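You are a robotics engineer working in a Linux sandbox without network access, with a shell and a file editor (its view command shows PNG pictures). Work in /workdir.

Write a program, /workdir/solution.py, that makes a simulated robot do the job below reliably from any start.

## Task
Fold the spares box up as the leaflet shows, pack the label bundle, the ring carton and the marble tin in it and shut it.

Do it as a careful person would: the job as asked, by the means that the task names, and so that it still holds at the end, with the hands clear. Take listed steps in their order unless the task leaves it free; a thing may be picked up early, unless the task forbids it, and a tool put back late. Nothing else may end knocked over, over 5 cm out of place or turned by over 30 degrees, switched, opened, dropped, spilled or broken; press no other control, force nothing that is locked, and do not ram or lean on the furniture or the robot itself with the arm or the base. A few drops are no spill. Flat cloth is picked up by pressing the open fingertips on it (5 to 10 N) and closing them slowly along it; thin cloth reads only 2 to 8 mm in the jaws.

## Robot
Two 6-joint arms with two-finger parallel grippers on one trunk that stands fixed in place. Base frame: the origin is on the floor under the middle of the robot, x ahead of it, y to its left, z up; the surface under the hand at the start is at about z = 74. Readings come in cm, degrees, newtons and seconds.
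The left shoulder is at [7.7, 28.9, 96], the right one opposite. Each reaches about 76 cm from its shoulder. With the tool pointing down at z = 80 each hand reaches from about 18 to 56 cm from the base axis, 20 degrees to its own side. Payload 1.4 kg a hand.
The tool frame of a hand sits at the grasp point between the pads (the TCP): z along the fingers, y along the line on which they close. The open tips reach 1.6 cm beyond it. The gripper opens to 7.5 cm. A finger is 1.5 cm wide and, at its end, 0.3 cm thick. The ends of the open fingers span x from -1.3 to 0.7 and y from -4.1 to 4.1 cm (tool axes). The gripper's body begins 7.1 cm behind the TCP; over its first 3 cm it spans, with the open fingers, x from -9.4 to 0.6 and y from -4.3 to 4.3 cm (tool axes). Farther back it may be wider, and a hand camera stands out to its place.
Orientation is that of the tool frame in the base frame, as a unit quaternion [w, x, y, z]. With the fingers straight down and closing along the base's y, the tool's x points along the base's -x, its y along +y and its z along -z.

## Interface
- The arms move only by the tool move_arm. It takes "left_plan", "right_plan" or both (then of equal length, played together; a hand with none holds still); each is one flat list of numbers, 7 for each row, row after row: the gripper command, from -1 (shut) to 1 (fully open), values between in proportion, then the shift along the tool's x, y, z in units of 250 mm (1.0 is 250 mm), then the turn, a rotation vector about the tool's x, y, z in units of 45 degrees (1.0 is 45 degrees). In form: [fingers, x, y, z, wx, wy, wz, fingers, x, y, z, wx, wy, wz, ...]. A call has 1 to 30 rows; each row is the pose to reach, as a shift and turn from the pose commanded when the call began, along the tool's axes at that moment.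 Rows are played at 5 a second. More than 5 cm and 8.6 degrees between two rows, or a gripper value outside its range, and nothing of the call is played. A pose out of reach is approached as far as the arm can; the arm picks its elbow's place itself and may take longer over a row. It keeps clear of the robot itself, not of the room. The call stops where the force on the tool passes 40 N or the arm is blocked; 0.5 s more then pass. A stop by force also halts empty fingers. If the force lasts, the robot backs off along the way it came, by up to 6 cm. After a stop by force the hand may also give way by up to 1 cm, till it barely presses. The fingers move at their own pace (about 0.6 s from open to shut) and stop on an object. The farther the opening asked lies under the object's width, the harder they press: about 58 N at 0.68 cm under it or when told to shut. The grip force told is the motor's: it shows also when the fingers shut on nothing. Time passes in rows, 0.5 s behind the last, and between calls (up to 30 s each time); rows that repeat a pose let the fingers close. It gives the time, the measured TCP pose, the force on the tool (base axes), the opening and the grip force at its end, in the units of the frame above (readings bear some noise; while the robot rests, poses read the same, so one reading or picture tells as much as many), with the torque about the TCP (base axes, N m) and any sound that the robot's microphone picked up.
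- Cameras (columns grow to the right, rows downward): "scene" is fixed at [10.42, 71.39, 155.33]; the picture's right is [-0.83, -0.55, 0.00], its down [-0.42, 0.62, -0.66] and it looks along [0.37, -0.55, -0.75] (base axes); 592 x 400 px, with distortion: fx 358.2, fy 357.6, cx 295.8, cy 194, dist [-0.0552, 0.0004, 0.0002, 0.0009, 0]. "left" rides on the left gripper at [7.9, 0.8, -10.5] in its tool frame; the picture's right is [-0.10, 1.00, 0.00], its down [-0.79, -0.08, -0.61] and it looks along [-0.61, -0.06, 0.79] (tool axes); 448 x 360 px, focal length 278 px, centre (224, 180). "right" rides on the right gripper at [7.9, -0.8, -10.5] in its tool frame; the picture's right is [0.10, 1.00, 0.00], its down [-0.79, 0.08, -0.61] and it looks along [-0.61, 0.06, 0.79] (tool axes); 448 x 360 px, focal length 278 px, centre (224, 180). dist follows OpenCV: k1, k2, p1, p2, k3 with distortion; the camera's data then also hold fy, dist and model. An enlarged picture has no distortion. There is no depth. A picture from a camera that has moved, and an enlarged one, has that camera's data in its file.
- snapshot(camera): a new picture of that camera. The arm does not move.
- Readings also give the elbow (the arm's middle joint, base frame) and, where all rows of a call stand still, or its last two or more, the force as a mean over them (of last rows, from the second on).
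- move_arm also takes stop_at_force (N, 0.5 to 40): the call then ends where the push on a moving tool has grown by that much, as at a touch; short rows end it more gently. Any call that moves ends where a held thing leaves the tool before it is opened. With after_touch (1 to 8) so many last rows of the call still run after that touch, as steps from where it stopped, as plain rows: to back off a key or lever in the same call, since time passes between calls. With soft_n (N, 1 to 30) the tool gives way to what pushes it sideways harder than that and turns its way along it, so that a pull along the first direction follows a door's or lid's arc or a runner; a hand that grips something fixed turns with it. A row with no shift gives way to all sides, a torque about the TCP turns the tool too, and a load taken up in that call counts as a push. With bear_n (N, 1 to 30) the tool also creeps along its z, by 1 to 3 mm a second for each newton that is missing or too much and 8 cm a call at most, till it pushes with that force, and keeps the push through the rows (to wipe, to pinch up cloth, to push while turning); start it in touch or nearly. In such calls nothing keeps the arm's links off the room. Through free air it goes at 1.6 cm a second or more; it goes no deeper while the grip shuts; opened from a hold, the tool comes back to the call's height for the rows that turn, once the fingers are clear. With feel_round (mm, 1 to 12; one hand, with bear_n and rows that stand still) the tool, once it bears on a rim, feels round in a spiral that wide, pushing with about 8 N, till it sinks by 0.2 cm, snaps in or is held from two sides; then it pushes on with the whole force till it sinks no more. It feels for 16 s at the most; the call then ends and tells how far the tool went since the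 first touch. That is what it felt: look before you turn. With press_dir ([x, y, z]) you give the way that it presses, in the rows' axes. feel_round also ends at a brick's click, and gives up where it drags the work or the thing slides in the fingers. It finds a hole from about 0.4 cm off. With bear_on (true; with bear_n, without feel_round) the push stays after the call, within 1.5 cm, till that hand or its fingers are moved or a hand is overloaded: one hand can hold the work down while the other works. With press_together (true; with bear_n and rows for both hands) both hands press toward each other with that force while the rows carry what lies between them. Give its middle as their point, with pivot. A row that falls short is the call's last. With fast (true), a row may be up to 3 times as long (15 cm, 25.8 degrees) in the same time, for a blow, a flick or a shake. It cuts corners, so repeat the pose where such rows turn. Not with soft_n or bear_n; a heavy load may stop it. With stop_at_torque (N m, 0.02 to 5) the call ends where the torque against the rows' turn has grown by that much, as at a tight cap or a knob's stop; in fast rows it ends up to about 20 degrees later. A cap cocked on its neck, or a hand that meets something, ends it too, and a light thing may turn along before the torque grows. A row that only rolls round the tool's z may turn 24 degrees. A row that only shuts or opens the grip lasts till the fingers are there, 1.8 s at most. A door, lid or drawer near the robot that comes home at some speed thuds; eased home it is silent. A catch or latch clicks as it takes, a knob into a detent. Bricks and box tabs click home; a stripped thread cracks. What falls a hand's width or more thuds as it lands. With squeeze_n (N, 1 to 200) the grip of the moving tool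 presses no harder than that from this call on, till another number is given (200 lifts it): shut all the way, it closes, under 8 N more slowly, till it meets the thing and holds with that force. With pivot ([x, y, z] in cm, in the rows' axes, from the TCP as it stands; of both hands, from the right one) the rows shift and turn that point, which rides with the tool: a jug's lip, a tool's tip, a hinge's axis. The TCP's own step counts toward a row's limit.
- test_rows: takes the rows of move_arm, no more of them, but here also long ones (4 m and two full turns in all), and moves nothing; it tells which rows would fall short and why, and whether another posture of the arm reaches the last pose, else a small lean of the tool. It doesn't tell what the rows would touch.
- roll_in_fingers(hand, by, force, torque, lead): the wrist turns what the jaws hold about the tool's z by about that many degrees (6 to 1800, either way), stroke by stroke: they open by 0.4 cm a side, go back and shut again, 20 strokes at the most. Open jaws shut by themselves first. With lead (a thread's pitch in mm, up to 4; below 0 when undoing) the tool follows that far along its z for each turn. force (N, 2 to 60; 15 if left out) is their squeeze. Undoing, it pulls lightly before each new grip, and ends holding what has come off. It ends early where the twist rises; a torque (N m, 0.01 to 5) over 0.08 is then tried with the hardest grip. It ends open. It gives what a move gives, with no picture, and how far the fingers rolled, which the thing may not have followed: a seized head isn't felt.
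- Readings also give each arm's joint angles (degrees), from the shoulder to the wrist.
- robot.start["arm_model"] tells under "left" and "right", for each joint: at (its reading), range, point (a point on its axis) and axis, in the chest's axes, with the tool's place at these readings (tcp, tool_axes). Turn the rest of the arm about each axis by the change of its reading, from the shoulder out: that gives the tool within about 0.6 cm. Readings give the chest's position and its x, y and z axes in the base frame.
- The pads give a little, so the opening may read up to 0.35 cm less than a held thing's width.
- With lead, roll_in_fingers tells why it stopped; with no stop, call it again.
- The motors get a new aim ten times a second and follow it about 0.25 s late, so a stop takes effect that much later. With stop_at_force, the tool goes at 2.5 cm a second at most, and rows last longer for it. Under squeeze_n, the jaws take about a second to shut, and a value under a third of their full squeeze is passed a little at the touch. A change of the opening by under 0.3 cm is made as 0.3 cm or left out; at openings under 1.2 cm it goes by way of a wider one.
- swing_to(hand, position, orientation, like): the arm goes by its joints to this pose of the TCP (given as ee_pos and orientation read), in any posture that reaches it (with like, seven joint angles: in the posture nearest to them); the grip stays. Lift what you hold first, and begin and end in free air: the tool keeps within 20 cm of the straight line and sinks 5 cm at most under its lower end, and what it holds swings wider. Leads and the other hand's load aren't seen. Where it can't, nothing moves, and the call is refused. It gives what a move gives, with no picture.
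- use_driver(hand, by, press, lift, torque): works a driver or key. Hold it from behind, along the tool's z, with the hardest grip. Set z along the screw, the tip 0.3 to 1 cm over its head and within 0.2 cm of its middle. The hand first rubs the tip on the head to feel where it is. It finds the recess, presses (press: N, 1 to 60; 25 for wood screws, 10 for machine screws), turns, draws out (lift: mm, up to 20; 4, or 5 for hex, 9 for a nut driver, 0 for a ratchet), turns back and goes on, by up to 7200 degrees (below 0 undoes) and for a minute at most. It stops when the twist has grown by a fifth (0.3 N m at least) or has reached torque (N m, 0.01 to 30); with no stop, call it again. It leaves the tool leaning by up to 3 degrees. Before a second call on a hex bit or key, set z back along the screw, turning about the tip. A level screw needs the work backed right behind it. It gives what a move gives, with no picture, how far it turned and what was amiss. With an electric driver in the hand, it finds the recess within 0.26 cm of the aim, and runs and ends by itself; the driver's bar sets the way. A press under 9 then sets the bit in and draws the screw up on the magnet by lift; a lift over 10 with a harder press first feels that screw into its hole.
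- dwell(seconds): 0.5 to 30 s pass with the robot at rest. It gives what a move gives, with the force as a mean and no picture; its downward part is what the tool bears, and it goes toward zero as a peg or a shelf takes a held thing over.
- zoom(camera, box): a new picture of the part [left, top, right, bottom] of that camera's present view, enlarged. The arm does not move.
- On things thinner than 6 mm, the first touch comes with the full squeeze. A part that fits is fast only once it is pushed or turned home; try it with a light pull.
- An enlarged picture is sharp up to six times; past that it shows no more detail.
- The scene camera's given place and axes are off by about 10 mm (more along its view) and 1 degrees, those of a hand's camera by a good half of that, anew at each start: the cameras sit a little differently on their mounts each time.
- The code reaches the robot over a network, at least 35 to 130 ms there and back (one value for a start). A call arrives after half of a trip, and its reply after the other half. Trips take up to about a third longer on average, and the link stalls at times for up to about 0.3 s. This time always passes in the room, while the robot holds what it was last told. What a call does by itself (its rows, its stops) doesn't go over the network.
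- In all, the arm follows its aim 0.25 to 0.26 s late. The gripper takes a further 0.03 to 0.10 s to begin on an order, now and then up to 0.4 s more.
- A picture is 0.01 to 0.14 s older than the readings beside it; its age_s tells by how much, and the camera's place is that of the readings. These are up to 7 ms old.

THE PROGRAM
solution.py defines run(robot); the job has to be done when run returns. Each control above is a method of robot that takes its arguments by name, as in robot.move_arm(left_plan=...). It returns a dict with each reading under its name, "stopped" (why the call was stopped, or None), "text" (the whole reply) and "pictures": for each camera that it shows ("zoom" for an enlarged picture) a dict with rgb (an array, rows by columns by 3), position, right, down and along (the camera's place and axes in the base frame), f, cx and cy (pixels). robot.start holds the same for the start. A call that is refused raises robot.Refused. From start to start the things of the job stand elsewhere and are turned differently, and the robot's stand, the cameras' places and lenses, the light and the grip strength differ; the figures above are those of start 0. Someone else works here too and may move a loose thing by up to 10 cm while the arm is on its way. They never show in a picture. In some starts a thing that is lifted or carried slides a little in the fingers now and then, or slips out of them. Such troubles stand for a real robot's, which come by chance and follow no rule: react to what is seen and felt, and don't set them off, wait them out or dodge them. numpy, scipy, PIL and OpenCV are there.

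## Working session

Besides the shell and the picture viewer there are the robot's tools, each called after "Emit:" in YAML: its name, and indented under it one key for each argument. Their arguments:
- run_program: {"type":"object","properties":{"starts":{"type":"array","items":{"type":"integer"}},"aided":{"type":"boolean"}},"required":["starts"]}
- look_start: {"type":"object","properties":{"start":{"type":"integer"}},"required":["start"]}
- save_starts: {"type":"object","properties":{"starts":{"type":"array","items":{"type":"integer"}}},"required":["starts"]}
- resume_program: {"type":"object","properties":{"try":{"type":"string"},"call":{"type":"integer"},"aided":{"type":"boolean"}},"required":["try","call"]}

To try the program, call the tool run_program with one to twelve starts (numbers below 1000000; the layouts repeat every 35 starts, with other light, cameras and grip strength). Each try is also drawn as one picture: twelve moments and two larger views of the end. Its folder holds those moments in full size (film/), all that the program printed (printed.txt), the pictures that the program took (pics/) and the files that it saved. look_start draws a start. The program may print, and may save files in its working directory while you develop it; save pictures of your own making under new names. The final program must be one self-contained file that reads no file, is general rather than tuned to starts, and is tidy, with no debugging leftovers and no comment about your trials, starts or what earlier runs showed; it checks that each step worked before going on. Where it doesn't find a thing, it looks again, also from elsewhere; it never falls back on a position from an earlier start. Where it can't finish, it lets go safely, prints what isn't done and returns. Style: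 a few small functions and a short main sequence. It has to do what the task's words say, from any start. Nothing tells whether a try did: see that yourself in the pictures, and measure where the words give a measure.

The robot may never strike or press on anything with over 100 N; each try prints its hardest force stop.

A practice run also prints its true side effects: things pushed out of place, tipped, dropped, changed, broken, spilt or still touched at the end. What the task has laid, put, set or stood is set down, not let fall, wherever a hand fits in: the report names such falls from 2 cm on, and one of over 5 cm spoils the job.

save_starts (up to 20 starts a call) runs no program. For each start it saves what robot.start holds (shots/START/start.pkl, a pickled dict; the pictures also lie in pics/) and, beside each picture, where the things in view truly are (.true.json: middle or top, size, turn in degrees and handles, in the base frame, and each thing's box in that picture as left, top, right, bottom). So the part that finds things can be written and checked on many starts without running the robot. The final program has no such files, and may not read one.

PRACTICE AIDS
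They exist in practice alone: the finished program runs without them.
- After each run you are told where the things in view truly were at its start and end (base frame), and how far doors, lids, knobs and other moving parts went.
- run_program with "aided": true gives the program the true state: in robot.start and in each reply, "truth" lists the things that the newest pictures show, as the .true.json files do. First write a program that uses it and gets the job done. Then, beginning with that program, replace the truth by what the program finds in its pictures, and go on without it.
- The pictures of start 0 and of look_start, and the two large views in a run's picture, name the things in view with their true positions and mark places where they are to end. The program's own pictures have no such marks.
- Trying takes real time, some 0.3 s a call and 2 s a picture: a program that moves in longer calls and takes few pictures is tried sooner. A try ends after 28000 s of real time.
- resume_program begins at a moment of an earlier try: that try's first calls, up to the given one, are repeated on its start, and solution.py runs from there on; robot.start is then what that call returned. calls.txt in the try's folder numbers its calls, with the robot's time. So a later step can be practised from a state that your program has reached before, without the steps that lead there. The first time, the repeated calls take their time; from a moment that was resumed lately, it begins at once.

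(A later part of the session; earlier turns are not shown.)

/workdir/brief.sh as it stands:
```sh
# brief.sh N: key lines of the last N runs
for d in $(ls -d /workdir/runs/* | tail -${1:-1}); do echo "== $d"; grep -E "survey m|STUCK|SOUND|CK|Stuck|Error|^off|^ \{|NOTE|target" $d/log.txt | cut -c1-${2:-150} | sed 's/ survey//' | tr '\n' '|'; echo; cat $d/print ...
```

```bash
cd /workdir; cat parts/7_pack.py; diff tmp/parts_121/5_fold.py parts/5_fold.py | head -220
```

```text
# ---------------------------------------------------------------- the three things

Thing = namedtuple("Thing", "name length width height tints spot")
THINGS = (Thing("label bundle", 9.2, 3.7, 1.8, [(-4.4, 6.8, -2.4), (2, 0, -2)], (0, 4.2, 180)),
          Thing("ring carton", 7.0, 4.6, 2.1, [(2.2, -3.4, 1.2), (2, -2, 0)], (-4.1, -1.7, 180)),
          Thing("marble tin", 5.5, 5.5, 2.1, [(-3, 0, 3)], (4.0, -1.9, 270)))
LOOKOUTS = ((28, -13, 96, 180, 14, 180), (44, -11, 94, 185, 6, 5), (38, -22, 94, 180, 0, 0), (38, -2, 90, 215, 20, 50),
            (30, -8, 92, 260, 10, 170), (52, -10, 90, 190, 20, 10))
CELL = 0.2
PLAN = np.dstack(np.meshgrid(np.arange(10, 86, CELL), np.arange(-40, 26, CELL), TABLE + 1))
ROSE = np.array([heading(angle) for angle in range(0, 360, 15)])
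GRIP_LEAN = 20


def outline(thing, margin=0.0):
    """Points round a thing's foot, in its own frame."""
    half = np.array([thing.length, thing.width, 0]) / 2 + (margin, margin, 0)
    return ROSE * half if thing.length == thing.width else ROSE / abs(ROSE).max(1, keepdims=True) * half


def from_above(picture, image):
    """An image that goes with a hand's picture, as a plan of the table."""
    return sample(np.float32(image), pixels(picture, picture["camera"].inv(PLAN)))


def find_thing(picture, thing, tolerance):
    """The frame on the table of the patch in the picture that has the thing's colour and outline; None if there is none."""
    light = np.log(blurred(picture["rgb"], 0.7) + 8)
    tinted = from_above(picture, np.all(light @ np.transpose(thing.tints) > 1, -1) * picture["clear"]) > 0.5
    count, patches = cv2.connectedComponents(np.uint8(blurred(tinted, 5) > 0.12))
    eye, body, found = picture["camera"].t, np.r_[outline(thing), outline(thing) + thing.height * UP], [(tolerance, None)]

    def extent(place):
        rays = on_table(*place)(body) - eye
        return ((eye + rays * (TABLE + 1 - eye[2]) / rays[:, 2:]) @ ROSE.T).max(0)

    for patch in range(1, count):
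        cells = PLAN[(patches == patch) & tinted]
        if 0.3 < len(cells) * CELL ** 2 / (thing.length * thing.width) < 2.5:
            seen = np.percentile(cells @ ROSE.T, 99.8, axis=0) + CELL
            for yaw in (20, 65, 110, 155):
                fit = least_squares(lambda place: extent(place) - seen, (*cells.mean(0)[:2], yaw), x_scale=(1, 1, 15))
                found.append((np.sqrt(np.mean(fit.fun ** 2)), on_table(*fit.x)))
    return min(found, key=lambda item: item[0])[1]


def look_for(bench, thing):
    """Find a thing with the right hand's camera, from one lookout after another; gives its place and the picture."""
    for view in LOOKOUTS:
        bench.move(bench.right, way(np.array(view[:3]), pointing(*view[3:]), step=3.5), squeeze_n=200)
        picture = bench.look(bench.right)
        place = find_thing(picture, thing, 0.7)
        if place:
            return place, picture
    raise Stuck(f"the {thing.name} wasn't found")


def look_closely(bench, thing, place, R):
    """Hang the open hand over a thing and give its exact place."""
    bench.move(bench.right, way(place.t + 3 * UP - 8 * R[:, 2], R, step=3))
    seen = find_thing(bench.look(bench.right), thing, 0.55)
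    if seen is None or np.linalg.norm(seen.t - place.t) > 4:
        raise Stuck(f"the {thing.name} isn't where it was seen")
    return seen


def grip_for(arm, thing, place, least=7):
    """The handiest orientation in which the arm can take a thing at this place; None if there is none."""
    def ease(R):
        tool = Frame(t=-arm.flaws[12:15]) @ way(place.t, R).tool
        return min(leeway(arm.side, tool), 16) - 100 * (clear_of_chest(tool).t[0] - tool.t[0]) - 2 * R[1, 0]

    rolls = np.arange(180, 300, 15) if thing.length == thing.width else place.yaw + np.array([0, 180])
    best = max((pointing(roll, GRIP_LEAN, roll + 180) for roll in rolls), key=ease)
    return best if ease(best) + 2 * best[1, 0] > least else None


def room_on_table(picture, thing, place):
    """A plan of how far each spot is from anything seen on the table, apart from this thing."""
    light, seen = from_above(picture, np.log(blurred(picture["rgb"], 1.5) + 8)), from_above(picture, picture["clear"]) > 0.9
    odd = light - np.median(light[seen & (abs(PLAN[..., 1] + 14) < 8)], axis=0)
    taken = seen & (abs(odd @ np.transpose([(6, -6, 0), (0, 6, -6), (0, 1.3, 0)])).max(-1) > 1)
    taken &= np.any(abs(place.inv(PLAN)[..., :2]) > (thing.length / 2 + 2, thing.width / 2 + 2), -1)
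    return cv2.distanceTransform(np.uint8(blurred(taken, 2) < 0.6), cv2.DIST_L2, 3) * CELL


def lies_well(bench, thing, place, needed, margin=0.0):
    """Whether the thing is off the spots that the box needs, and can be gripped."""
    return not needed(place(outline(thing, margin))) and grip_for(bench.right, thing, place, 9 + 7 * margin) is not None


def free_place(bench, thing, place, picture, needed):
    """The nearest place on the bare table where the thing lies well."""
    room, corners = room_on_table(picture, thing, place), place(outline(thing))
    shifts = np.array([(x, y, 0) for x in range(-20, 15) for y in range(-18, 15)])
    shifts = shifts[np.all((place.t + shifts)[:, :2] > (min(place.t[0], 33) - 0.1, min(place.t[1], -17) - 0.1), 1)]
    shifts = shifts[np.linalg.norm(shifts, axis=1) > 2.9]
    there, halfway = (sample(room, (corners + share * shifts[:, None] - PLAN[0, 0]) / CELL).min(1) for share in (1, 0.5))
    costs = np.linalg.norm(shifts, axis=1) - 5 * np.minimum(there, 2.5) - 8 * np.minimum(halfway, 1)
    targets = (Frame(t=shift) @ place for shift in shifts[np.argsort(costs)])
    return next((target for target in targets if lies_well(bench, thing, target, needed, 0.8)), place)


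def drag(bench, thing, place, target):
    """Draw a thing over the table under the shut fingers."""
    def posture(arm, point):
        return reaching(arm, point, 275, margin=12)

    place = look_closely(bench, thing, place, posture(bench.right, place.t + 2 * UP))
    spot = place.R.T @ heading(bearing(place.t - SHOULDER["right"])) * 0.9 + thing.height * UP
    slide(bench, {bench.right: spot}, place, Frame(place.R, target.t), posture, 5)


def make_room(bench, thing, needed):
    """Draw a thing to where it lies well, unless it does already; gives its place."""
    for attempt in range(4):
        place, picture = look_for(bench, thing)
        if lies_well(bench, thing, place, needed):
            return place
        drag(bench, thing, place, free_place(bench, thing, place, picture, needed))
    raise Stuck(f"the {thing.name} couldn't be drawn clear")


def pick(bench, thing, place):
    """Grip a thing gently; gives the hand's orientation."""
    arm = bench.right
    place = look_closely(bench, thing, place, grip_for(arm, thing, place))
    R, width = grip_for(arm, thing, place), min(thing.width + 2.6, OPEN)
    if R is None:
        raise Stuck(f"the {thing.name} is out of reach")
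    bench.move(arm, way(place.t + 3.5 * UP, R, width), *[way(place.t, R, width, push=-2 * UP, step=0.9)] * 2)
    if arm.tip()[2] > TABLE + 1.1:
        raise Stuck(f"a finger came down on the {thing.name}")
    bench.move(arm, way(place.t, R, width))
    bench.grip(arm, 10)
    if abs(arm.width - thing.width) > 0.8:
        raise Stuck(f"the {thing.name} isn't in the fingers")


def put(bench, thing):
    """Carry the gripped thing over the wall, set it down on the box's floor and let it go."""
    arm, (x, y, roll) = bench.right, thing.spot
    spot, R = bench.box(x, y, CARD), bench.box.R @ pointing(roll, GRIP_LEAN, roll + 180)
    bench.move(arm, Way(Frame(t=7.6 * UP) @ arm.goal.tool, 0, step=1.6), way(spot + 7.2 * UP, R, 0, step=2))
    bench.move(arm, way(spot + 1.5 * UP, R, 0, step=1.2), *[way(spot, R, 0, push=-2 * UP, step=0.5)] * 3)
    width = arm.width + 1.3
    bench.move(arm, *[way(spot, R, width)] * 4, way(spot + 3 * UP, R, width, step=1), way(spot + 9 * UP, R, width), squeeze_n=200)


def place_in_box(bench, thing):
    """Look into the box; gives the thing's place there (box frame), or None if it isn't inside."""
    bench.move(bench.right, way(bench.box(-3, -2, 11), bench.box.R @ pointing(195), step=3))
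    place = find_thing(bench.look(bench.right), thing, 0.7)
    inside = place and np.all(abs(bench.box.inv(place(outline(thing)))[:, :2] - (0, 0.6)) < (9.2, 7.0))
    return bench.box.inv @ place if inside else None


def pack(bench, thing):
    def needed(points):
        return within(bench.box.inv(points), 2.5)[0].any() and not within(bench.box.inv(points))[0].all()

    park(bench, bench.left)
    pick(bench, thing, make_room(bench, thing, needed))
    put(bench, thing)


58,60c58,61
<     def __init__(self, bench, arm, name, along, length, roll, effort, grip, skew=0):
<         self.bench, self.arm, self.hinge, self.flat = bench, arm, hinge_frame(bench, name, along), bench.angles.get(name, 0) < 9
<         self.length, self.roll, self.effort, self.grip, self.skew, self.finger = length, roll, effort, grip, skew, -np.sign(roll)
---
>     def __init__(self, bench, arm, name, along, length, roll, effort, grip, skew=0, cant=0):
>         self.bench, self.arm, self.hinge, self.flat = bench, arm, hinge_frame(bench, name, along), bent_by(bench, name) < 9
>         self.length, self.roll, self.effort, self.grip, self.skew, self.cant = length, roll, effort, grip, skew, cant
>         self.finger, self.lean = -np.sign(roll), 8
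63c64
<         R = self.hinge.R @ pointing(self.roll, 8 + lean)
---
>         R = self.hinge.R @ turn((self.cant, 0, 0)) @ pointing(self.roll, self.lean + lean)
72,73c73,74
<     def meet_edge(self):
<         """Set the fingertip on the table and bring its pad hard against the panel's edge."""
---
>     def meet_edge(self, gap):
>         """Set the fingertip on the table, or below the panel if that overhangs, and bring its pad hard against the edge."""
75c76
<         self.move(at(-1.1 - length, 1.3), *[at(-1.1 - length, 0, 0, -3, 0.5)] * 2)
---
>         self.move(at(-gap - length, 1.3), *[at(-gap - length, 0, 0, -3, 0.5)] * 2)
77c78
<         floor, press = (z, -2) if z > -0.6 else (-0.9, 0)
---
>         floor, press, self.lean = (z, -2, 8) if z > -0.6 else (-0.9, 0, 14)
85,86c86,87
<     def pry(self, *stages):
<         """Lift the flat panel by the friction of the pad on its edge, through stages of angles; gives the height to which it held."""
---
>     def pry(self, gap):
>         """Lift the flat panel by the friction of the pad on its edge; gives the height to which it held."""
88c89
<         self.meet_edge()
---
>         self.meet_edge(gap)
96c97
<         for stage in stages:
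---
>         for stage in np.split(42 * EASING, (13, 19)):
105c106
<         self.hinge = self.hinge @ Frame(t=(np.clip(shift - 0.3, -1.5, 1.5), 0, 0))
---
>         self.hinge, self.lean = self.hinge @ Frame(t=(np.clip(shift - 0.3, -1.5, 1.5), 0, 0)), 8
111,125d111
<     def lift_edge(self, stages, tries=3):
<         come_in(self.bench, self.arm, self.at(2 - self.length, 8, step=2.5, width=3), self.at(1 - self.length, 3.5, step=2, width=5))
<         if not any(self.pry(*stages) > 2.1 for attempt in range(tries)):
<             raise Stuck("the finger slips off the card's edge")
< 
<     def arch(self):
<         """Lift the edge of a panel of several strips into an arch, and push it on till the crease at the arch's crown gives."""
<         self.lift_edge([17 * EASING[::2]], 1)
<         u, z = self.tip()
<         for rise in (0.2, 0.6, 1.0, 1.4):
<             self.move(*[self.at(u + rise, z + rise, self.grip + 0.5, -2)] * 5)
<             if self.tip()[0] > u + rise + 1.8:
<                 break
<         self.move(self.at(*self.tip() - (1, 0.5)), self.at(-2 - self.length, 3))
< 
142c128,130
<             self.lift_edge(np.split(42 * EASING, (13, 19)))
---
>             come_in(self.bench, self.arm, self.at(2 - self.length, 7.5, step=2.5, width=3), self.at(1 - self.length, 3.5, step=2, width=5))
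>             if not any(self.pry(gap) > 2.1 for gap in (1.1, 0.5, 0.9)):
>                 raise Stuck("the finger slips off the card's edge")
168c156
<         Lever(bench, bench.right, name, -2.2, 5.3, -90, 5.3, 10.5, 0.2).loosen().fold(end, -2.5)
---
>         Lever(bench, bench.right, name, -2.4, 5.3, -90, 5.3, 10.5, 0.2, 8).loosen().fold(end, -2.3)
226a215,245
> class Rim(Lever):
>     """The right hand at work on the inner wall, while the front wall still lies flat."""
> 
>     def __init__(self, bench):
>         super().__init__(bench, bench.right, "front", 2, 11.2, 90, 3.4, 13)
> 
>     def arch(self):
>         """Lift the inner wall's edge into an arch till the first crease, at the arch's crown, gives."""
>         def lifting(rise, extra=0):
>             return self.at(u + rise ** 2 / 22, z + rise, self.grip + extra, np.interp(rise, (0, 0.4, 2.3, 3.3), (-1.5, 0.7, 0.1, -0.6)))
> 
>         self.meet_edge(1.1)
>         u, z = self.tip()
>         self.move(*map(lifting, 4.2 * EASING), lifting(4.2), lifting(4.2))
>         if self.tip()[0] < u + 1.7:
>             self.move(*[lifting(4.5, 2)] * 5)
>         u, z = self.tip()
>         self.move(self.at(u - 0.5, z), self.at(u - 2, 7.5, step=1.5))
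> 
>     def crease(self):
>         """Wedge the finger under the loosened inner wall, stand that up and push it over till it meets the other finger."""
>         def pushing(angle, reach, force, width):
>             return self.at(*(-5.33, CARD / 2) + reach * slope(angle) - 0.15 * slope(angle + 90), force, -1, 0.7, width)
> 
>         self.move(self.at(-12.5, 7.5, step=2, lean=16), self.at(-12.5, 1.5, step=1.5, lean=32), self.at(-12.3, 0.1, 0, -1.5, 0.6, lean=32))
>         self.move(*[self.at(u, 0.1, force, -2, 0.6, lean=lean) for u, force, lean in ((-10, 4, 32), (-6.2, 6, 32), (-6, 6, 15), (-5.9, 5, 0))])
>         self.move(pushing(86, 3.3, 4, 3), pushing(100, 3.3, 7, 1.9), *[pushing(118, 3.3, 8, 1.9)] * 4)
>         self.bench.wait(1)
>         self.move(pushing(100, 3.3, 4, 2.5), pushing(70, 3.3, 1, 5), self.at(-9.5, 3))
> 
> 
244,245c263,264
<     def crease_rim(self):
<         """Raise the wall with the shut fingers till the ears stop it, lay its rim over, and let both spring back."""
---
>     def raise_wall(self):
>         """Push the shut fingers under the wall's top, take the wall up nearly to the ears, and let it spring back."""
249,254c268,269
<         def laying(top, force=6.0, step=0.8):
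<             return self.at(self.on_inner(91, top, 0, 3.3), 50, 0, 0, force * slope(top + 170), step)
< 
<         start = np.clip(bent_by(self.bench, "top", "inner") + 10, 25, 50)
<         come_in(self.bench, self.arm, self.at((-14, 8), 50, 0, step=2.5), self.at((-13, 0.6), 50, 0, step=1.5), self.at((-10, 0.6), 50, 0))
<         self.move(*[self.at((u, 0.6), 50, 0, push=(force, 0)) for u, force in ((-7.5, 2), (-5.8, 5), (-5.8, 5))])
---
>         come_in(self.bench, self.arm, self.at((-14, 8), 50, 0, step=2.5), self.at((-12, 0.5), 50, 0, step=1.5), self.at((-9, 0.5), 50, 0))
>         self.move(*[self.at((u, 0.5), 50, 0, push=(force, 0)) for u, force in ((-7, 2), (-5.8, 5), (-5.8, 5))])
256,259c271,272
<         self.move(*map(raising, (60, 70, 80, 88)), laying(start, 3.5))
<         self.move(*map(laying, (*np.linspace(start, 110, 6), 110, 110)))
<         self.bench.wait(1)
<         self.move(*[laying(top, 0, 1.2) for top in (85, 60, 30, 0)], *[raising(front, 0, 8.2, 1.2) for front in (70, 50)], raising(35, 0, 11, 2))
---
>         self.move(*[raising(front, 4, 5) for front in (60, 70, 78, 78)])
>         self.move(*[raising(front, force, 5, 1) for front, force in ((60, 2), (40, 0))], raising(25, 0, 11, 2))
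270,276c283,294
<         force = 6.0
<         come_in(self.bench, self.arm, self.at((-8, 9), 30, OPEN, -1, step=2), self.at((-6.5, 3), 35, OPEN, -1, step=1.5), standing(20, 35, OPEN, 0))
<         self.move(*[standing(front, lean, OPEN, force * front / 88) for front, lean in ((35, 35), (50, 38), (65, 44), (78, 50), (88, 50), (88, 50))])
<         for attempt in range(3):
<             if self.wall_angle() < 86:
<                 force += min(0.3 * (90 - self.wall_angle()), 2.5)
<                 self.move(*[standing(88, 50, OPEN, force)] * 3)
---
>         rest, across = [bent_by(self.bench, name) for name in ("front", "top", "inner")], slope(155)
>         rim = 5.5 * slope(rest[0])
>         rim -= np.clip((OPEN - (self.on_inner(*rest, 5.5) - rim) @ across) / 2, 0.5, 1.5) * across
>         come_in(self.bench, self.arm, self.at(rim + 7.5 * slope(65), 25, OPEN, -1, step=2), self.at(rim - slope(65), 25, OPEN, -1, step=1.5))
>         force, stages = 5.5, [(front, 20 + 0.34 * front) for front in (35, 50, 65, 78, 78) if front > rest[0] - 10]
>         self.move(*[standing(front, lean, OPEN, force * front / 88) for front, lean in stages])
>         force += np.clip(0.12 * (79 - self.wall_angle()), -2.5, 1.5)
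>         for attempt in range(4):
>             self.move(*[standing(88, 50, OPEN, force)] * 3)
>             if self.wall_angle() > 86:
>                 break
>             force += min(0.3 * (90 - self.wall_angle()), 2.5)
308,313c326
< def front_edge(bench):
<     """How high the inner wall's edge stands over the table."""
<     return Front.on_inner(*[bent_by(bench, name) for name in ("front", "top", "inner")], 5.2)[1]
< 
< 
< def loosen_front(bench):
---
> def crease_rim(bench):
315c328,332
<     Lever(bench, bench.right, "front", 2, 11.2, 90, 3.4, 13).arch()
---
>     rim = Rim(bench)
>     come_in(bench, bench.right, rim.at(-11, 7.5, step=2.5))
>     if bent_by(bench, "top", "inner") < 14:
>         rim.arch()
>     rim.crease()
319c336
< def crease_front(bench):
---
> def raise_front(bench):
321c338
<     Front(bench, bench.right).crease_rim()
---
>     Front(bench, bench.right).raise_wall()
```

```bash
cd /workdir; ls runs | tail -20; cat runs/124_*/log.txt | cut -c1-170 | head -70
```

```text
116_start1
117_start17
118_start1
119_start1
120_start1
121_start0
121_start11
121_start13
121_start14
121_start2
121_start3
121_start4
121_start5
121_start6
121_start7
121_start8
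121_start9
122_start17
123_start17
124_start17
loaded 114_start17/ck_fold_ears.pkl 2.31
165 come_in l -3.7,1.7,0.2 e-1.2,0.2,-0.1 F-3,7,23 w0.0 [38.1,15.4 2] 
166 come_in r -2.4,-15.3,7.6 e-0.4,-0.1,-0.4 F-4,-3,-2 w7.5 
167 meet_edge r -2.5,-16.7,0.2 e-0.5,-0.3,-0.3 F-1,-0,7 w7.5 
168 meet_edge r -2.4,-15.2,0.4 e-0.4,1.1,0.2 F-4,-7,3 w7.5 
169 meet_edge r -2.4,-14.9,0.3 e-0.4,0.3,0.4 F-3,-14,5 w7.5 
170 arch r -2.0,-7.1,7.5 e-0.0,7.0,2.9 F-1,-1,-0 w7.5 wt=29
171 arch r -2.1,-8.8,8.2 e-0.1,0.2,0.2 F3,3,0 w7.5 
172 crease r -2.5,-17.6,2.2 e-0.5,-0.3,-0.3 F-1,-2,5 w7.5 
174 crease r -2.2,-9.5,0.4 e-0.2,0.6,-0.2 F-4,-7,2 w7.5 [38.2,15.4 2] fw=7 wt=62 iw=9
175 crease r -2.2,-10.7,3.6 e-0.2,0.1,0.3 F-4,-10,3 w1.9 wt=40 iw=2 fw=43
wait 
177 crease r -2.1,-13.7,3.3 e-0.1,-0.0,-0.2 F3,2,-1 w7.5 wt=31 fw=20
178 let_go l -3.1,13.6,9.5 e-0.1,-0.0,-0.1 F2,1,-0 w0.0 r -2.3,-16.7,9.2 e-0.1,0.1,-0.2 F4,3,-1 w7.5 
181 survey m568 38.0,14.9,1.0 s-=82(+4) front=20(-20) e-+=90(+0) top=31(+29) s+=82(-0) e--=84(-0) e++=93(-0) e+-=87(-0)
183 come_in l -3.2,1.7,0.2 e-0.7,0.2,-0.1 F-2,6,22 w0.0 [38.2,15.3 2] 
184 come_in r -2.0,-16.6,0.6 e-0.0,0.3,0.1 F-2,-1,2 w0.0 
185 raise_wal r -2.2,-12.6,1.4 e-0.2,1.1,0.9 F-1,-4,1 w0.0 fw=24
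186 raise_wal r -2.2,-11.3,3.6 e-0.2,0.1,-0.6 F1,-1,-7 w0.0 fw=50
187 raise_wal r -2.2,-9.0,4.6 e-0.2,-0.1,-0.3 F-1,-5,-2 w0.0 fw=82 lfe=88
188 raise_wal r -2.1,-17.8,4.5 e-0.1,0.1,-0.1 F2,2,-2 w0.0 fw=39 lfe=84
189 let_go l -3.0,13.7,9.4 e-0.2,0.2,-0.1 F3,0,-2 w0.0 r -2.2,-17.8,9.8 e-0.1,-0.0,-0.2 F-0,-0,-3 w0.0 [38.2,15.2 2] 
192 survey m608 38.0,14.7,1.0 front=39(-32) top=31(+59)
194 come_in l -3.3,1.6,0.2 e-0.8,0.1,-0.1 F-2,5,24 w0.0 
195 come_in r -2.0,-16.8,0.5 e0.0,0.1,-0.0 F-1,-1,2 w0.0 
196 raise_wal r -1.9,-12.0,1.8 e0.1,1.7,1.3 F-1,-2,2 w0.0 
197 raise_wal r -1.9,-10.4,4.9 e0.1,1.0,0.7 F-1,-2,-4 w0.0 fw=65
198 raise_wal r -2.0,-8.5,5.5 e-0.0,0.5,0.6 F-2,-5,-0 w0.0 fw=87 lfe=89 ls=80 rfe=89
199 raise_wal r -2.0,-17.7,4.4 e-0.0,0.2,-0.2 F2,-0,-3 w0.0 fw=43 lfe=84 rfe=87
200 let_go l -3.2,13.8,9.3 e-0.4,0.3,-0.3 F2,0,-1 w0.0 r -2.2,-17.7,9.9 e-0.2,-0.0,-0.1 F0,1,-2 w0.0 
203 survey m762 38.0,14.7,1.0 front=43(-2) top=31(+10) inner=2(-8)
205 come_in l -3.3,1.6,0.2 e-0.8,0.1,-0.1 F-2,4,20 w0.0 
206 come_in r -2.3,-9.9,3.2 e-0.3,-0.4,-0.4 F-2,-4,1 w7.5 
207 stand_wal r -2.3,-6.0,7.0 e-0.3,0.3,0.0 F1,-2,-1 w7.5 fw=84 lfe=88 rfe=88
208 stand_wal r -2.3,-5.6,7.2 e-0.3,0.1,-0.1 F1,-3,1 w7.5 fw=91 lfe=94 rfe=94
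209 stand_wal r -2.3,-6.0,7.3 e-0.3,0.3,0.6 F-0,-5,5 w6.1 iw=1 wt=26 fw=92 lfe=104 rfe=108
210 roll r -2.1,-5.4,6.6 e-0.1,0.6,1.5 F-2,-5,14 w5.6 iw=4 wt=38 fw=94 lfe=113 ls=79 rfe=121 rs=81
211 roll r -2.1,-5.2,6.3 e-0.1,0.7,1.8 F-2,-4,14 w5.5 iw=5 wt=46 lfe=109 rfe=116
212 roll r -2.0,-5.7,6.9 e0.0,0.3,1.6 F0,-2,12 w5.6 iw=3 wt=36 fw=92 lfe=102 rfe=106
213 roll r -2.1,-5.1,6.1 e-0.1,0.9,2.2 F-2,-4,18 w5.5 iw=6 wt=50 lfe=105 rfe=111
214 let_go l -2.6,13.7,11.9 e0.2,0.2,-0.1 F3,1,-0 w0.0 r -2.5,-16.4,12.0 e-0.3,0.1,0.0 F3,2,-0 w5.5 [38.5,3.4 -7 T13] fw=79 lfe=87 rfe=87 ld=4
NOTE broken off
  pic [37.2,5.1 77 T30] iw=9 wt=53 fw=84 lfe=91 rfe=88 bw=5
218 release r -0.0,-12.9,16.8 e-0.0,0.3,-0.0 F-2,-2,-1 w7.5 [37.3,5.8 73] iw=1 lfe=84 wt=31 fw=51 lbe=89 rfe=87 rbe=92 bw=0
219 let_go l -0.4,18.0,17.0 e-0.3,-0.1,-0.1 F0,-0,-0 w0.0 r -0.1,-16.7,17.0 e-0.0,-0.1,0.1 F2,3,1 w7.5 
NOTE broken off
223 let_go l 0.1,17.9,17.1 e0.2,-0.0,0.1 F1,-0,-0 w0.0 r -0.3,-17.3,15.8 e-0.1,-0.6,-0.5 F2,3,1 w0.0 
NOTE broken off
run:5 steps:156 fold_front:1599 achieve:1534 Stuck('the box was lost from sight')
```

```bash
cd /workdir; cat runs/122_*/log.txt | cut -c1-150 | head -60; ./brief.sh 15 110 | grep -A2 "121_" | cut -c1-900 | head -50
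```

```text
loaded 114_start17/ck_fold_ears.pkl 2.20
165 come_in l -3.5,1.7,0.2 e-1.0,0.2,-0.1 F-3,7,23 w0.0 [38.1,15.4 2] 
166 come_in r -2.5,-15.6,3.4 e-0.5,0.0,-0.4 F-1,-0,1 w5.0 
167 meet_edge r -2.6,-16.7,0.2 e-0.6,-0.2,-0.3 F-1,1,7 w7.5 
168 meet_edge r -2.4,-15.1,0.4 e-0.4,1.0,0.2 F-4,-7,4 w7.5 
169 meet_edge r -2.5,-14.9,0.3 e-0.5,0.3,0.4 F-3,-12,6 w7.5 
170 pry r -2.4,-14.0,3.9 e-0.4,0.4,0.3 F-0,-12,1 w7.5 iw=13 wt=13 fw=6
171 arch r -2.4,-13.2,4.4 e-0.4,0.6,0.3 F-3,-14,6 w7.5 iw=16 wt=30 fw=-0
172 arch r -2.4,-9.1,6.7 e-0.4,4.3,2.2 F-2,-4,3 w7.5 wt=78
173 crease r -1.8,-7.8,5.1 e0.2,3.4,-0.3 F-1,-1,1 w4.0 iw=3 wt=49
174 crease r -1.8,-8.2,1.7 e0.2,3.5,-0.9 F1,1,2 w2.6 
175 crease r -2.1,-4.2,3.3 e-0.1,6.3,1.0 F-4,-5,-0 w2.6 
wait 
177 crease r -1.8,-12.4,2.9 e0.2,0.8,-0.2 F4,4,-1 w7.5 iw=2 wt=33
178 let_go l -3.1,13.7,9.0 e-0.3,0.1,-0.5 F2,1,-1 w0.0 r -2.1,-16.7,9.3 e-0.1,0.0,-0.1 F4,3,-0 w7.5 [38.1,15.3 2] wt=37
181 survey m538 38.0,14.9,2.0 s-=82(+4) front=-0(+4) e-+=90(-1) top=37(-13) s+=82(+1) e--=84(+0) inner=2(+3) e++=93(-0) e+-=87(-1)
183 come_in l -3.7,1.6,0.2 e-1.2,0.1,-0.1 F-2,4,22 w0.0 
184 come_in r -2.4,-15.8,2.8 e-0.4,0.1,-0.2 F0,-1,1 w7.5 
185 arch r -1.9,-9.4,4.9 e0.1,4.8,1.9 F-3,-5,1 w7.5 iw=8 fw=3 wt=85
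186 let_go l -3.3,13.7,11.9 e-0.2,0.1,-0.1 F3,1,-0 w0.0 r -2.0,-16.5,12.0 e0.1,-0.0,-0.0 F4,2,0 w7.5 [37.9,18.5 1] iw=5 wt=51 fw=1
NOTE broken off
189 survey m607 37.8,18.0,-0.0 front=1(+15) top=51(-33) inner=5(+10)
190 slide l -0.6,23.9,-0.1 e-0.6,-0.1,-0.1 F1,-1,7 w0.0 r -0.6,-0.7,0.4 e-0.6,-0.7,0.4 F-0,-1,10 w0.0 
191 slide l -0.7,20.2,-0.0 e-0.0,-0.3,0.1 F3,6,6 w0.0 r -0.4,-3.9,0.3 e-0.1,-0.4,-0.0 F2,6,6 w0.0 [38.0,16.0 2] 
192 slide l -0.7,20.2,8.0 e0.0,-0.0,-0.0 F0,0,-2 w0.0 r -0.1,-3.5,8.4 e0.3,0.4,0.0 F0,1,-2 w0.0 
193 let_go l -0.2,23.6,9.3 e-0.2,-0.1,-0.1 F0,1,-2 w0.0 r -0.3,-16.6,9.6 e-0.2,0.0,0.1 F2,3,-1 w0.0 
196 survey m687 37.8,15.5,1.0 front=1(+15) top=50(-31) inner=5(+10)
198 come_in l -3.1,1.6,0.2 e-0.6,0.1,-0.1 F-2,5,22 w0.0 
199 come_in r -2.1,-14.5,5.0 e-0.1,0.2,-0.3 F0,1,1 w7.5 
200 arch r -1.6,-6.8,7.3 e0.4,6.1,2.0 F-4,-3,-0 w7.5 
201 let_go l -2.3,13.7,12.2 e0.3,0.2,0.2 F2,1,0 w0.0 r -1.8,-16.3,12.1 e-0.1,0.2,0.1 F3,2,-1 w7.5 [37.9,16.0 2] 
NOTE broken off
204 survey m713 37.8,15.5,1.0 front=0(+16) top=51(-32) inner=4(+11)
206 come_in l -3.2,1.5,0.2 e-0.7,0.0,-0.1 F-2,5,21 w0.0 
207 come_in r -2.3,-14.8,5.0 e-0.3,-0.0,-0.3 F0,0,1 w7.5 
208 arch r -2.2,-6.9,7.6 e-0.2,6.0,2.3 F-4,-4,1 w7.5 
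209 let_go l -2.8,13.4,11.8 e-0.0,-0.1,-0.2 F2,1,-0 w0.0 r -2.6,-16.4,12.1 e-0.3,0.1,0.1 F3,2,-0 w7.5 
NOTE broken off
212 survey m701 38.0,15.5,1.0 front=0(+16) top=51(-32) inner=4(+11)
214 come_in l -3.3,1.8,0.2 e-0.8,0.3,-0.1 F0,5,22 w0.0 [38.0,15.9 2] 
215 come_in r -2.5,-14.6,5.2 e-0.5,0.1,-0.1 F0,0,0 w7.5 [38.0,15.9 1] 
216 arch r -2.0,-6.6,7.4 e0.0,6.4,2.1 F-2,-1,1 w7.5 
217 let_go l -2.8,13.9,11.7 e0.0,0.3,-0.3 F2,1,-1 w0.0 r -2.6,-16.3,12.2 e-0.5,0.1,0.2 F2,1,1 w7.5 
NOTE broken off
220 survey m712 38.0,15.5,1.0 front=0(+16) top=51(-40) inner=4(+19)
222 come_in l -3.3,1.6,0.2 e-0.8,0.1,-0.1 F-2,6,22 w0.0 
223 come_in r -2.6,-14.7,5.0 e-0.6,0.1,-0.2 F1,-0,1 w7.5 
224 arch r -2.0,-6.9,7.4 e0.0,6.1,2.2 F-3,-2,1 w7.5 
225 let_go l -2.7,13.5,11.5 e0.2,-0.1,-0.5 F3,1,-0 w0.0 r -2.4,-16.2,12.2 e-0.4,0.2,0.2 F4,2,0 w7.5 
NOTE broken off
228 survey m718 38.0,15.5,1.0 front=0(+9) top=51(-22) inner=4(+10)
run:5 steps:156 fold_front:1599 achieve:1539 Stuck("couldn't crease the front wall's rim")
== /workdir/runs/121_start0
off -0.1,0.0,0.0 0.18647157990616092|94 m802 38.2,14.3,3.2|CK set_up 94|115 m531 38.4,14.7,4.2 s-=87(+3) e-+=-31(-4) e--=-32(+4)|122 m603 38.1,14.7,2.0|143 m638 37.8,14.8,2.0 s+=83(+2)|CK fold_sides 143|154 m729 37.8,15.1,2.0 e-+=90(-2)|165 m752 37.8,15.1,2.0 e++=94(-0)|175 m804 37.8,15.1,2.0 e--=81(-1)|185 m795 38.0,15.1,2.0 e+-=87(-2)|CK fold_ears 185|198 m763 37.8,15.1,2.0 front=1(-4) top=19(+16) inner=4(-7)|211 m290 37.1,16.1,2.0 ERR -0.8,1.5,-0.2 s-=57(+10) e-+=90(+11) e--=87(-19) front=71(-21) top=21(+31) e|233 m613 38.1,14.8,2.0 e--=102(-36) front=71(-9) top=58(+26) inner=5(+87) e+-=102(-17)|NOTE broken off|243 m505 37.9,15.8,2.0 e--=102(-36) front=71(-9) top=50(+34) inner=4(+84) e+-=102(-17)|NOTE broken off|253 m542 37.6,16.9,1.0 e--=102(-22) front=71(-10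) top=54(+32) inner=4(+88) e+-=102(-13)|NOTE broken off|263 m589 37.4,17.7,-0.0 e--=102(-22) front=71(-8) top=55(+32) inner=4(+
A step was broken off: the inner wall has caught on something
--
== /workdir/runs/121_start11
  target 45.0,-10.9|off -0.8,-0.9,0.0 -0.9647072745618387|93 m808 38.9,15.8,-1.0|CK set_up 93|100 m789 38.0,15.2,0.0|STUCK a pose was out of reach ['ched as far as the arm can: row 11 (row 11: the arm would meet the other arm; |STUCK a pose was out of reach ['oached as far as the arm can: row 1 (row 1: the arm would meet the other arm; |STUCK a pose was out of reach ['oached as far as the arm can: row 1 (row 1: the arm would meet the other arm; |STUCK a pose was out of reach ['oached as far as the arm can: row 1 (row 1: the arm would meet the other arm; |NOTE broken off|111 m647 34.8,15.4,0.0 s-=0(+1) e-+=0(-1) e--=0(+5)|STUCK a pose was out of reach ['ched as far as the arm can: row 11 (row 11: the arm would meet the other arm; |STUCK a pose was out of reach ['oached as far as the arm can: row 1 (row 1: the arm would meet the other arm; |STUCK a pose was out of reach ['oached as far as 
A step was broken off: a pose was out of reach
--
== /workdir/runs/121_start13
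off 1.3,0.7,0.0 1.4092349628103809|96 m913 38.0,15.2,-0.6|CK set_up 96|STUCK a pose was out of reach ['ched as far as the arm can: row 11 (row 11: the arm would meet the other arm; |STUCK a pose was out of reach ['oached as far as the arm can: row 1 (row 1: the arm would meet the other arm; |STUCK a pose was out of reach ['oached as far as the arm can: row 1 (row 1: the arm would meet the other arm; |STUCK a pose was out of reach ['oached as far as the arm can: row 1 (row 1: the arm would meet the other arm; |NOTE broken off|107 m651 36.7,15.6,0.4 s-=0(+2) e-+=0(+3) e--=0(+1)|STUCK a pose was out of reach ['ched as far as the arm can: row 11 (row 11: the arm would meet the other arm; |STUCK a pose was out of reach ['oached as far as the arm can: row 1 (row 1: the arm would meet the other arm; |STUCK a pose was out of reach ['oached as far as the arm can: row 1 (row 1: the arm would meet 
A step was broken off: a pose was out of reach
--
== /workdir/runs/121_start14
off -0.5,-0.7,0.0 -0.08758097853896207|86 m788 38.8,14.6,0.9|CK set_up 86|93 m832 37.7,15.0,1.0|STUCK a pose was out of reach ['ched as far as the arm can: row 11 (row 11: the arm would meet the other arm; |STUCK a pose was out of reach ['oached as far as the arm can: row 1 (row 1: the arm would meet the other arm; |STUCK a pose was out of reach ['oached as far as the arm can: row 1 (row 1: the arm would meet the other arm; |STUCK a pose was out of reach ['oached as far as the arm can: row 1 (row 1: the arm would meet the other arm; |NOTE broken off|104 m646 34.8,15.0,0.0 s-=0(-1) e-+=0(+0) e--=0(+2)|STUCK a pose was out of reach ['ched as far as the arm can: row 11 (row 11: the arm would meet the other arm; |STUCK a pose was out of reach ['oached as far as the arm can: row 1 (row 1: the arm would meet the other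 arm; |STUCK a pose was out of reach ['oached as far as the arm can: row 1 (r
A step was broken off: a pose was out of reach
--
== /workdir/runs/121_start2
  target 61.3,-16.8|  target 60.0,-16.9|off 0.1,-0.2,0.0 0.5856587308656227|102 m799 39.0,14.2,5.6|CK set_up 102|109 m632 38.2,15.1,2.3|130 m620 38.9,14.6,4.3 e-+=-30(+2) s-=87(-1) e--=-31(-0)|137 m664 38.2,14.9,1.3|158 m572 38.0,15.0,2.3 s+=81(+2)|CK fold_sides 158|169 m749 37.9,15.2,2.3 e-+=87(-0)|180 m769 37.9,15.2,2.3 e++=93(+1)|190 m629 38.3,14.9,3.3|200 m671 38.5,15.1,3.3 e--=78(-1)|210 m710 38.7,15.2,4.3 e--=88(+0)|220 m667 38.7,15.3,4.3 e+-=85(+4)|CK fold_ears 220|234 m642 38.7,15.3,4.3 front=0(+5) inner=6(-4) top=28(-0)|247 m654 38.7,15.1,4.3 front=50(+0) inner=35(-31) top=29(+25)|STUCK stopped in row 5 (right hand): the held thing left the tool; the commanded pose is now the measured one |273 m593 38.7,15.3,4.3 e--=88(+9) front=52(-1) inner=69(+9) top=31(-5)|295 m663 38.7,15.2,4.3 e--=88(+9) front=52(-1) inner=71(+1) top=31(+1)|317 m630 38.9,15.2,4.3 front=52(-1) inner=72(-8) t
== /workdir/runs/121_start3
  target 34.7,-11.8|  target 53.8,-5.6|off -0.3,0.1,0.0 0.6229254415090635|88 m917 37.1,15.4,-0.4|CK set_up 88|STUCK a pose was out of reach ['ched as far as the arm can: row 11 (row 11: the arm would meet the other arm; |STUCK a pose was out of reach ['oached as far as the arm can: row 1 (row 1: the arm would meet the other arm; |STUCK a pose was out of reach ['oached as far as the arm can: row 1 (row 1: the arm would meet the other arm; |STUCK a pose was out of reach ['oached as far as the arm can: row 1 (row 1: the arm would meet the other arm; |NOTE broken off|99 m734 34.8,15.1,-1.4 e--=0(+2) s-=0(-2) e-+=0(-1)|STUCK a pose was out of reach ['ched as far as the arm can: row 11 (row 11: the arm would meet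 the other arm; |STUCK a pose was out of reach ['oached as far as the arm can: row 1 (row 1: the arm would meet the other arm; |STUCK a pose was out of reach ['oached as far as the ar
A step was broken off: a pose was out of reach
--
== /workdir/runs/121_start4
off -0.3,0.3,0.0 1.0767877323678294|92 m811 38.3,15.2,2.1|CK set_up 92|113 m644 38.8,15.0,4.1 e-+=-33(+3) s-=88(+2) e--=-33(-5)|120 m758 38.2,15.1,2.3|141 m692 38.0,15.3,2.3 s+=82(-0)|CK fold_sides 141|152 m810 38.0,15.3,2.3 e-+=90(-2)|163 m795 38.0,15.4,2.3 e++=92(-2)|173 m794 38.2,15.5,3.3 e--=81(-1)|183 m774 38.1,15.5,3.3 e+-=87(-2)|CK fold_ears 183|197 m753 38.1,15.5,3.3 front=0(+1) top=21(+12) inner=4(-10)|210 m693 38.3,15.3,3.3 s-=61(+6) front=70(-1) s+=59(+5) top=23(+11) inner=6(-12)|223 m881 38.3,15.2,3.3 front=70(-1) top=40(+7) inner=6(-5)|NOTE broken off|237 m796 37.9,16.5,1.3 front=70(-1) s+=75(+0) top=40(+6) inner=6(-5)|NOTE broken off|251 m783 37.7,17.4,1.3 front=70(-1) top=40(+7) inner=7(-6)|NOTE broken off|265 m784 37.5,18.3,0.3 front=70(-1) top=40(+7) inner=9(-6)|NOTE broken off|279 m844 37.3,18.9,-0.7 front=70(-0) top=40(+7) inner=11(-8)|NOTE broken off|293 m793 37.1,19.
A step was broken off: the inner wall has caught on something
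--
== /workdir/runs/121_start5
  target 55.7,-7.4|off -0.6,-0.5,0.0 0.11863139591631322|89 m866 38.4,15.1,1.1|CK set_up 89|STUCK a pose was out of reach ['ched as far as the arm can: row 11 (row 11: the arm would meet the other arm; |STUCK a pose was out of reach ['oached as far as the arm can: row 1 (row 1: the arm would meet the other arm; |STUCK a pose was out of reach ['oached as far as the arm can: row 1 (row 1: the arm would meet the other arm; |STUCK a pose was out of reach ['oached as far as the arm can: row 1 (row 1: the arm would meet the other arm; |NOTE broken off|100 m718 35.1,15.3,0.1 e--=0(+1) s-=0(+1) e-+=0(-3)|STUCK a pose was out of reach ['ched as far as the arm can: row 11 (row 11: the arm would meet the other arm; |STUCK a pose was out of reach ['oached as far as the arm can: row 1 (row 1: the arm would meet the other arm; |STUCK a pose was out of reach ['oached as far as the arm can: row 1 (row 1
A step was broken off: a pose was out of reach
--
== /workdir/runs/121_start6
off 0.3,0.1,0.0 1.0007195736533103|84 m793 38.2,14.7,3.0|CK set_up 84|105 m521 38.5,14.4,5.0 s-=84(-6)|119 m637 38.3,14.0,5.0 s-=78(+1)|133 m578 38.2,13.9,5.0 s-=81(+2)|140 m710 37.9,14.9,1.0|161 m654 37.6,14.9,1.0 s+=83(+0)|CK fold_sides 161|172 m841 37.6,15.1,1.0 e-+=94(-3)|183 m843 37.4,15.1,1.0 e++=90(-2)|193 m713 37.6,15.2,1.0 e--=11(+4)|203 m751 37.9,15.1,1.0 e--=79(+3)|213 m668 37.6,15.3,1.0 e++=90(-8) e+-=84(+1)|CK fold_ears 213|227 m920 37.6,15.3,1.0 inner=5(-3) top=32(+4) front=0(+0)|240 m912 37.6,15.1,1.0 inner=22(-16) top=41(+15) front=50(-0)|262 m759 37.6,15.1,1.0 inner=106(-8) top=73(+5) front=90(+1)|SOUND heard: click, click|269 m688 37.9,15.1,1.0 inner=89(+4) top=90(-6) front=90(+2)|276 m733 38.1,15.1,1.0|CK fold_front 276|283 m752 37.1,4.6,-1.0|295 m767 37.3,4.8,-0.0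 w-=1(+3)|307 m765 37.4,5.0,1.0 w-=-0(+2)|319 m783 36.9,5.0,1.0 w-=-1(+6)|331 m793 36.9,5.2,2.0 w-=-0(+4)|
== /workdir/runs/121_start7
  target 23.5,-23.7|STUCK a pose was out of reach ["hed as far as the arm can: row 1 (row 1: the arm would meet the robot's body; |NOTE broken off|off -0.3,-0.2,0.0 0.2703916076137256|103 m893 37.4,14.6,-4.7|CK set_up 103|110 m916 37.8,15.2,-1.0|STUCK a pose was out of reach ['ched as far as the arm can: row 11 (row 11: the arm would meet the other arm; |STUCK a pose was out of reach ['oached as far as the arm can: row 1 (row 1: the arm would meet the other arm; |STUCK a pose was out of reach ['oached as far as the arm can: row 4 (row 4: the arm would meet the other arm; |STUCK a pose was out of reach ['oached as far as the arm can: row 1 (row 1: the arm would meet the other arm; |NOTE broken off|120 m783 34.6,18.2,0.0 e--=0(+0) s-=0(+0) e-+=0(-1)|STUCK a pose was out of reach ['ched as far as the arm can: row 11 (row 11: the arm would meet the other arm; |STUCK a pose was out of reach [
A step was broken off: a pose was out of reach
--
== /workdir/runs/121_start8
  target 32.4,-11.2|  target 56.6,-12.9|  target 57.4,-16.4|  target 47.9,-13.4|off -0.0,0.3,0.0 0.8813604990911972|106 m944 38.2,15.9,-3.1|CK set_up 106|STUCK a pose was out of reach ['ched as far as the arm can: row 10 (row 10: the arm would meet the other arm; |STUCK a pose was out of reach ['oached as far as the arm can: row 1 (row 1: the arm would meet the other arm; |STUCK a pose was out of reach ['oached as far as the arm can: row 1 (row 1: the arm would meet the other arm; |STUCK a pose was out of reach ['oached as far as the arm can: row 1 (row 1: the arm would meet the other arm; |NOTE broken off|117 m747 35.7,15.9,-4.1 s-=0(+1) e-+=0(+0) e--=0(+3)|STUCK a pose was out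 of reach ['ched as far as the arm can: row 11 (row 11: the arm would meet the other arm; |STUCK a pose was out of reach ['oached as far as the arm can: row 1 (row 1: the arm would meet the other arm; |STUCK a pos
A step was broken off: a pose was out of reach
--
== /workdir/runs/121_start9
  target 57.8,-14.6|  target 57.9,-16.2|off -1.0,-1.1,0.0 -0.6587542550405514|112 m795 38.2,16.4,-4.7|CK set_up 112|119 m760 37.4,15.1,-1.0|STUCK a pose was out of reach ['ched as far as the arm can: row 10 (row 10: the arm would meet the other arm; |STUCK a pose was out of reach ['oached as far as the arm can: row 1 (row 1: the arm would meet the other arm; |STUCK a pose was out of reach ['oached as far as the arm can: row 1 (row 1: the arm would meet the other arm; |STUCK a pose was out of reach ['oached as far as the arm can: row 1 (row 1: the arm would meet the other arm; |NOTE broken off|130 m743 34.2,15.3,-1.0 e--=0(+3) s-=0(+4) e-+=0(-3)|STUCK a pose was out of reach ['ched as far as the arm can: row 12 (row 12: the arm would meet the other arm; |STUCK a pose was out of reach ['oached as far as the arm can: row 1 (row 1: the arm would meet the other arm; |STUCK a pose was out of r
A step was broken off: a pose was out of reach
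```

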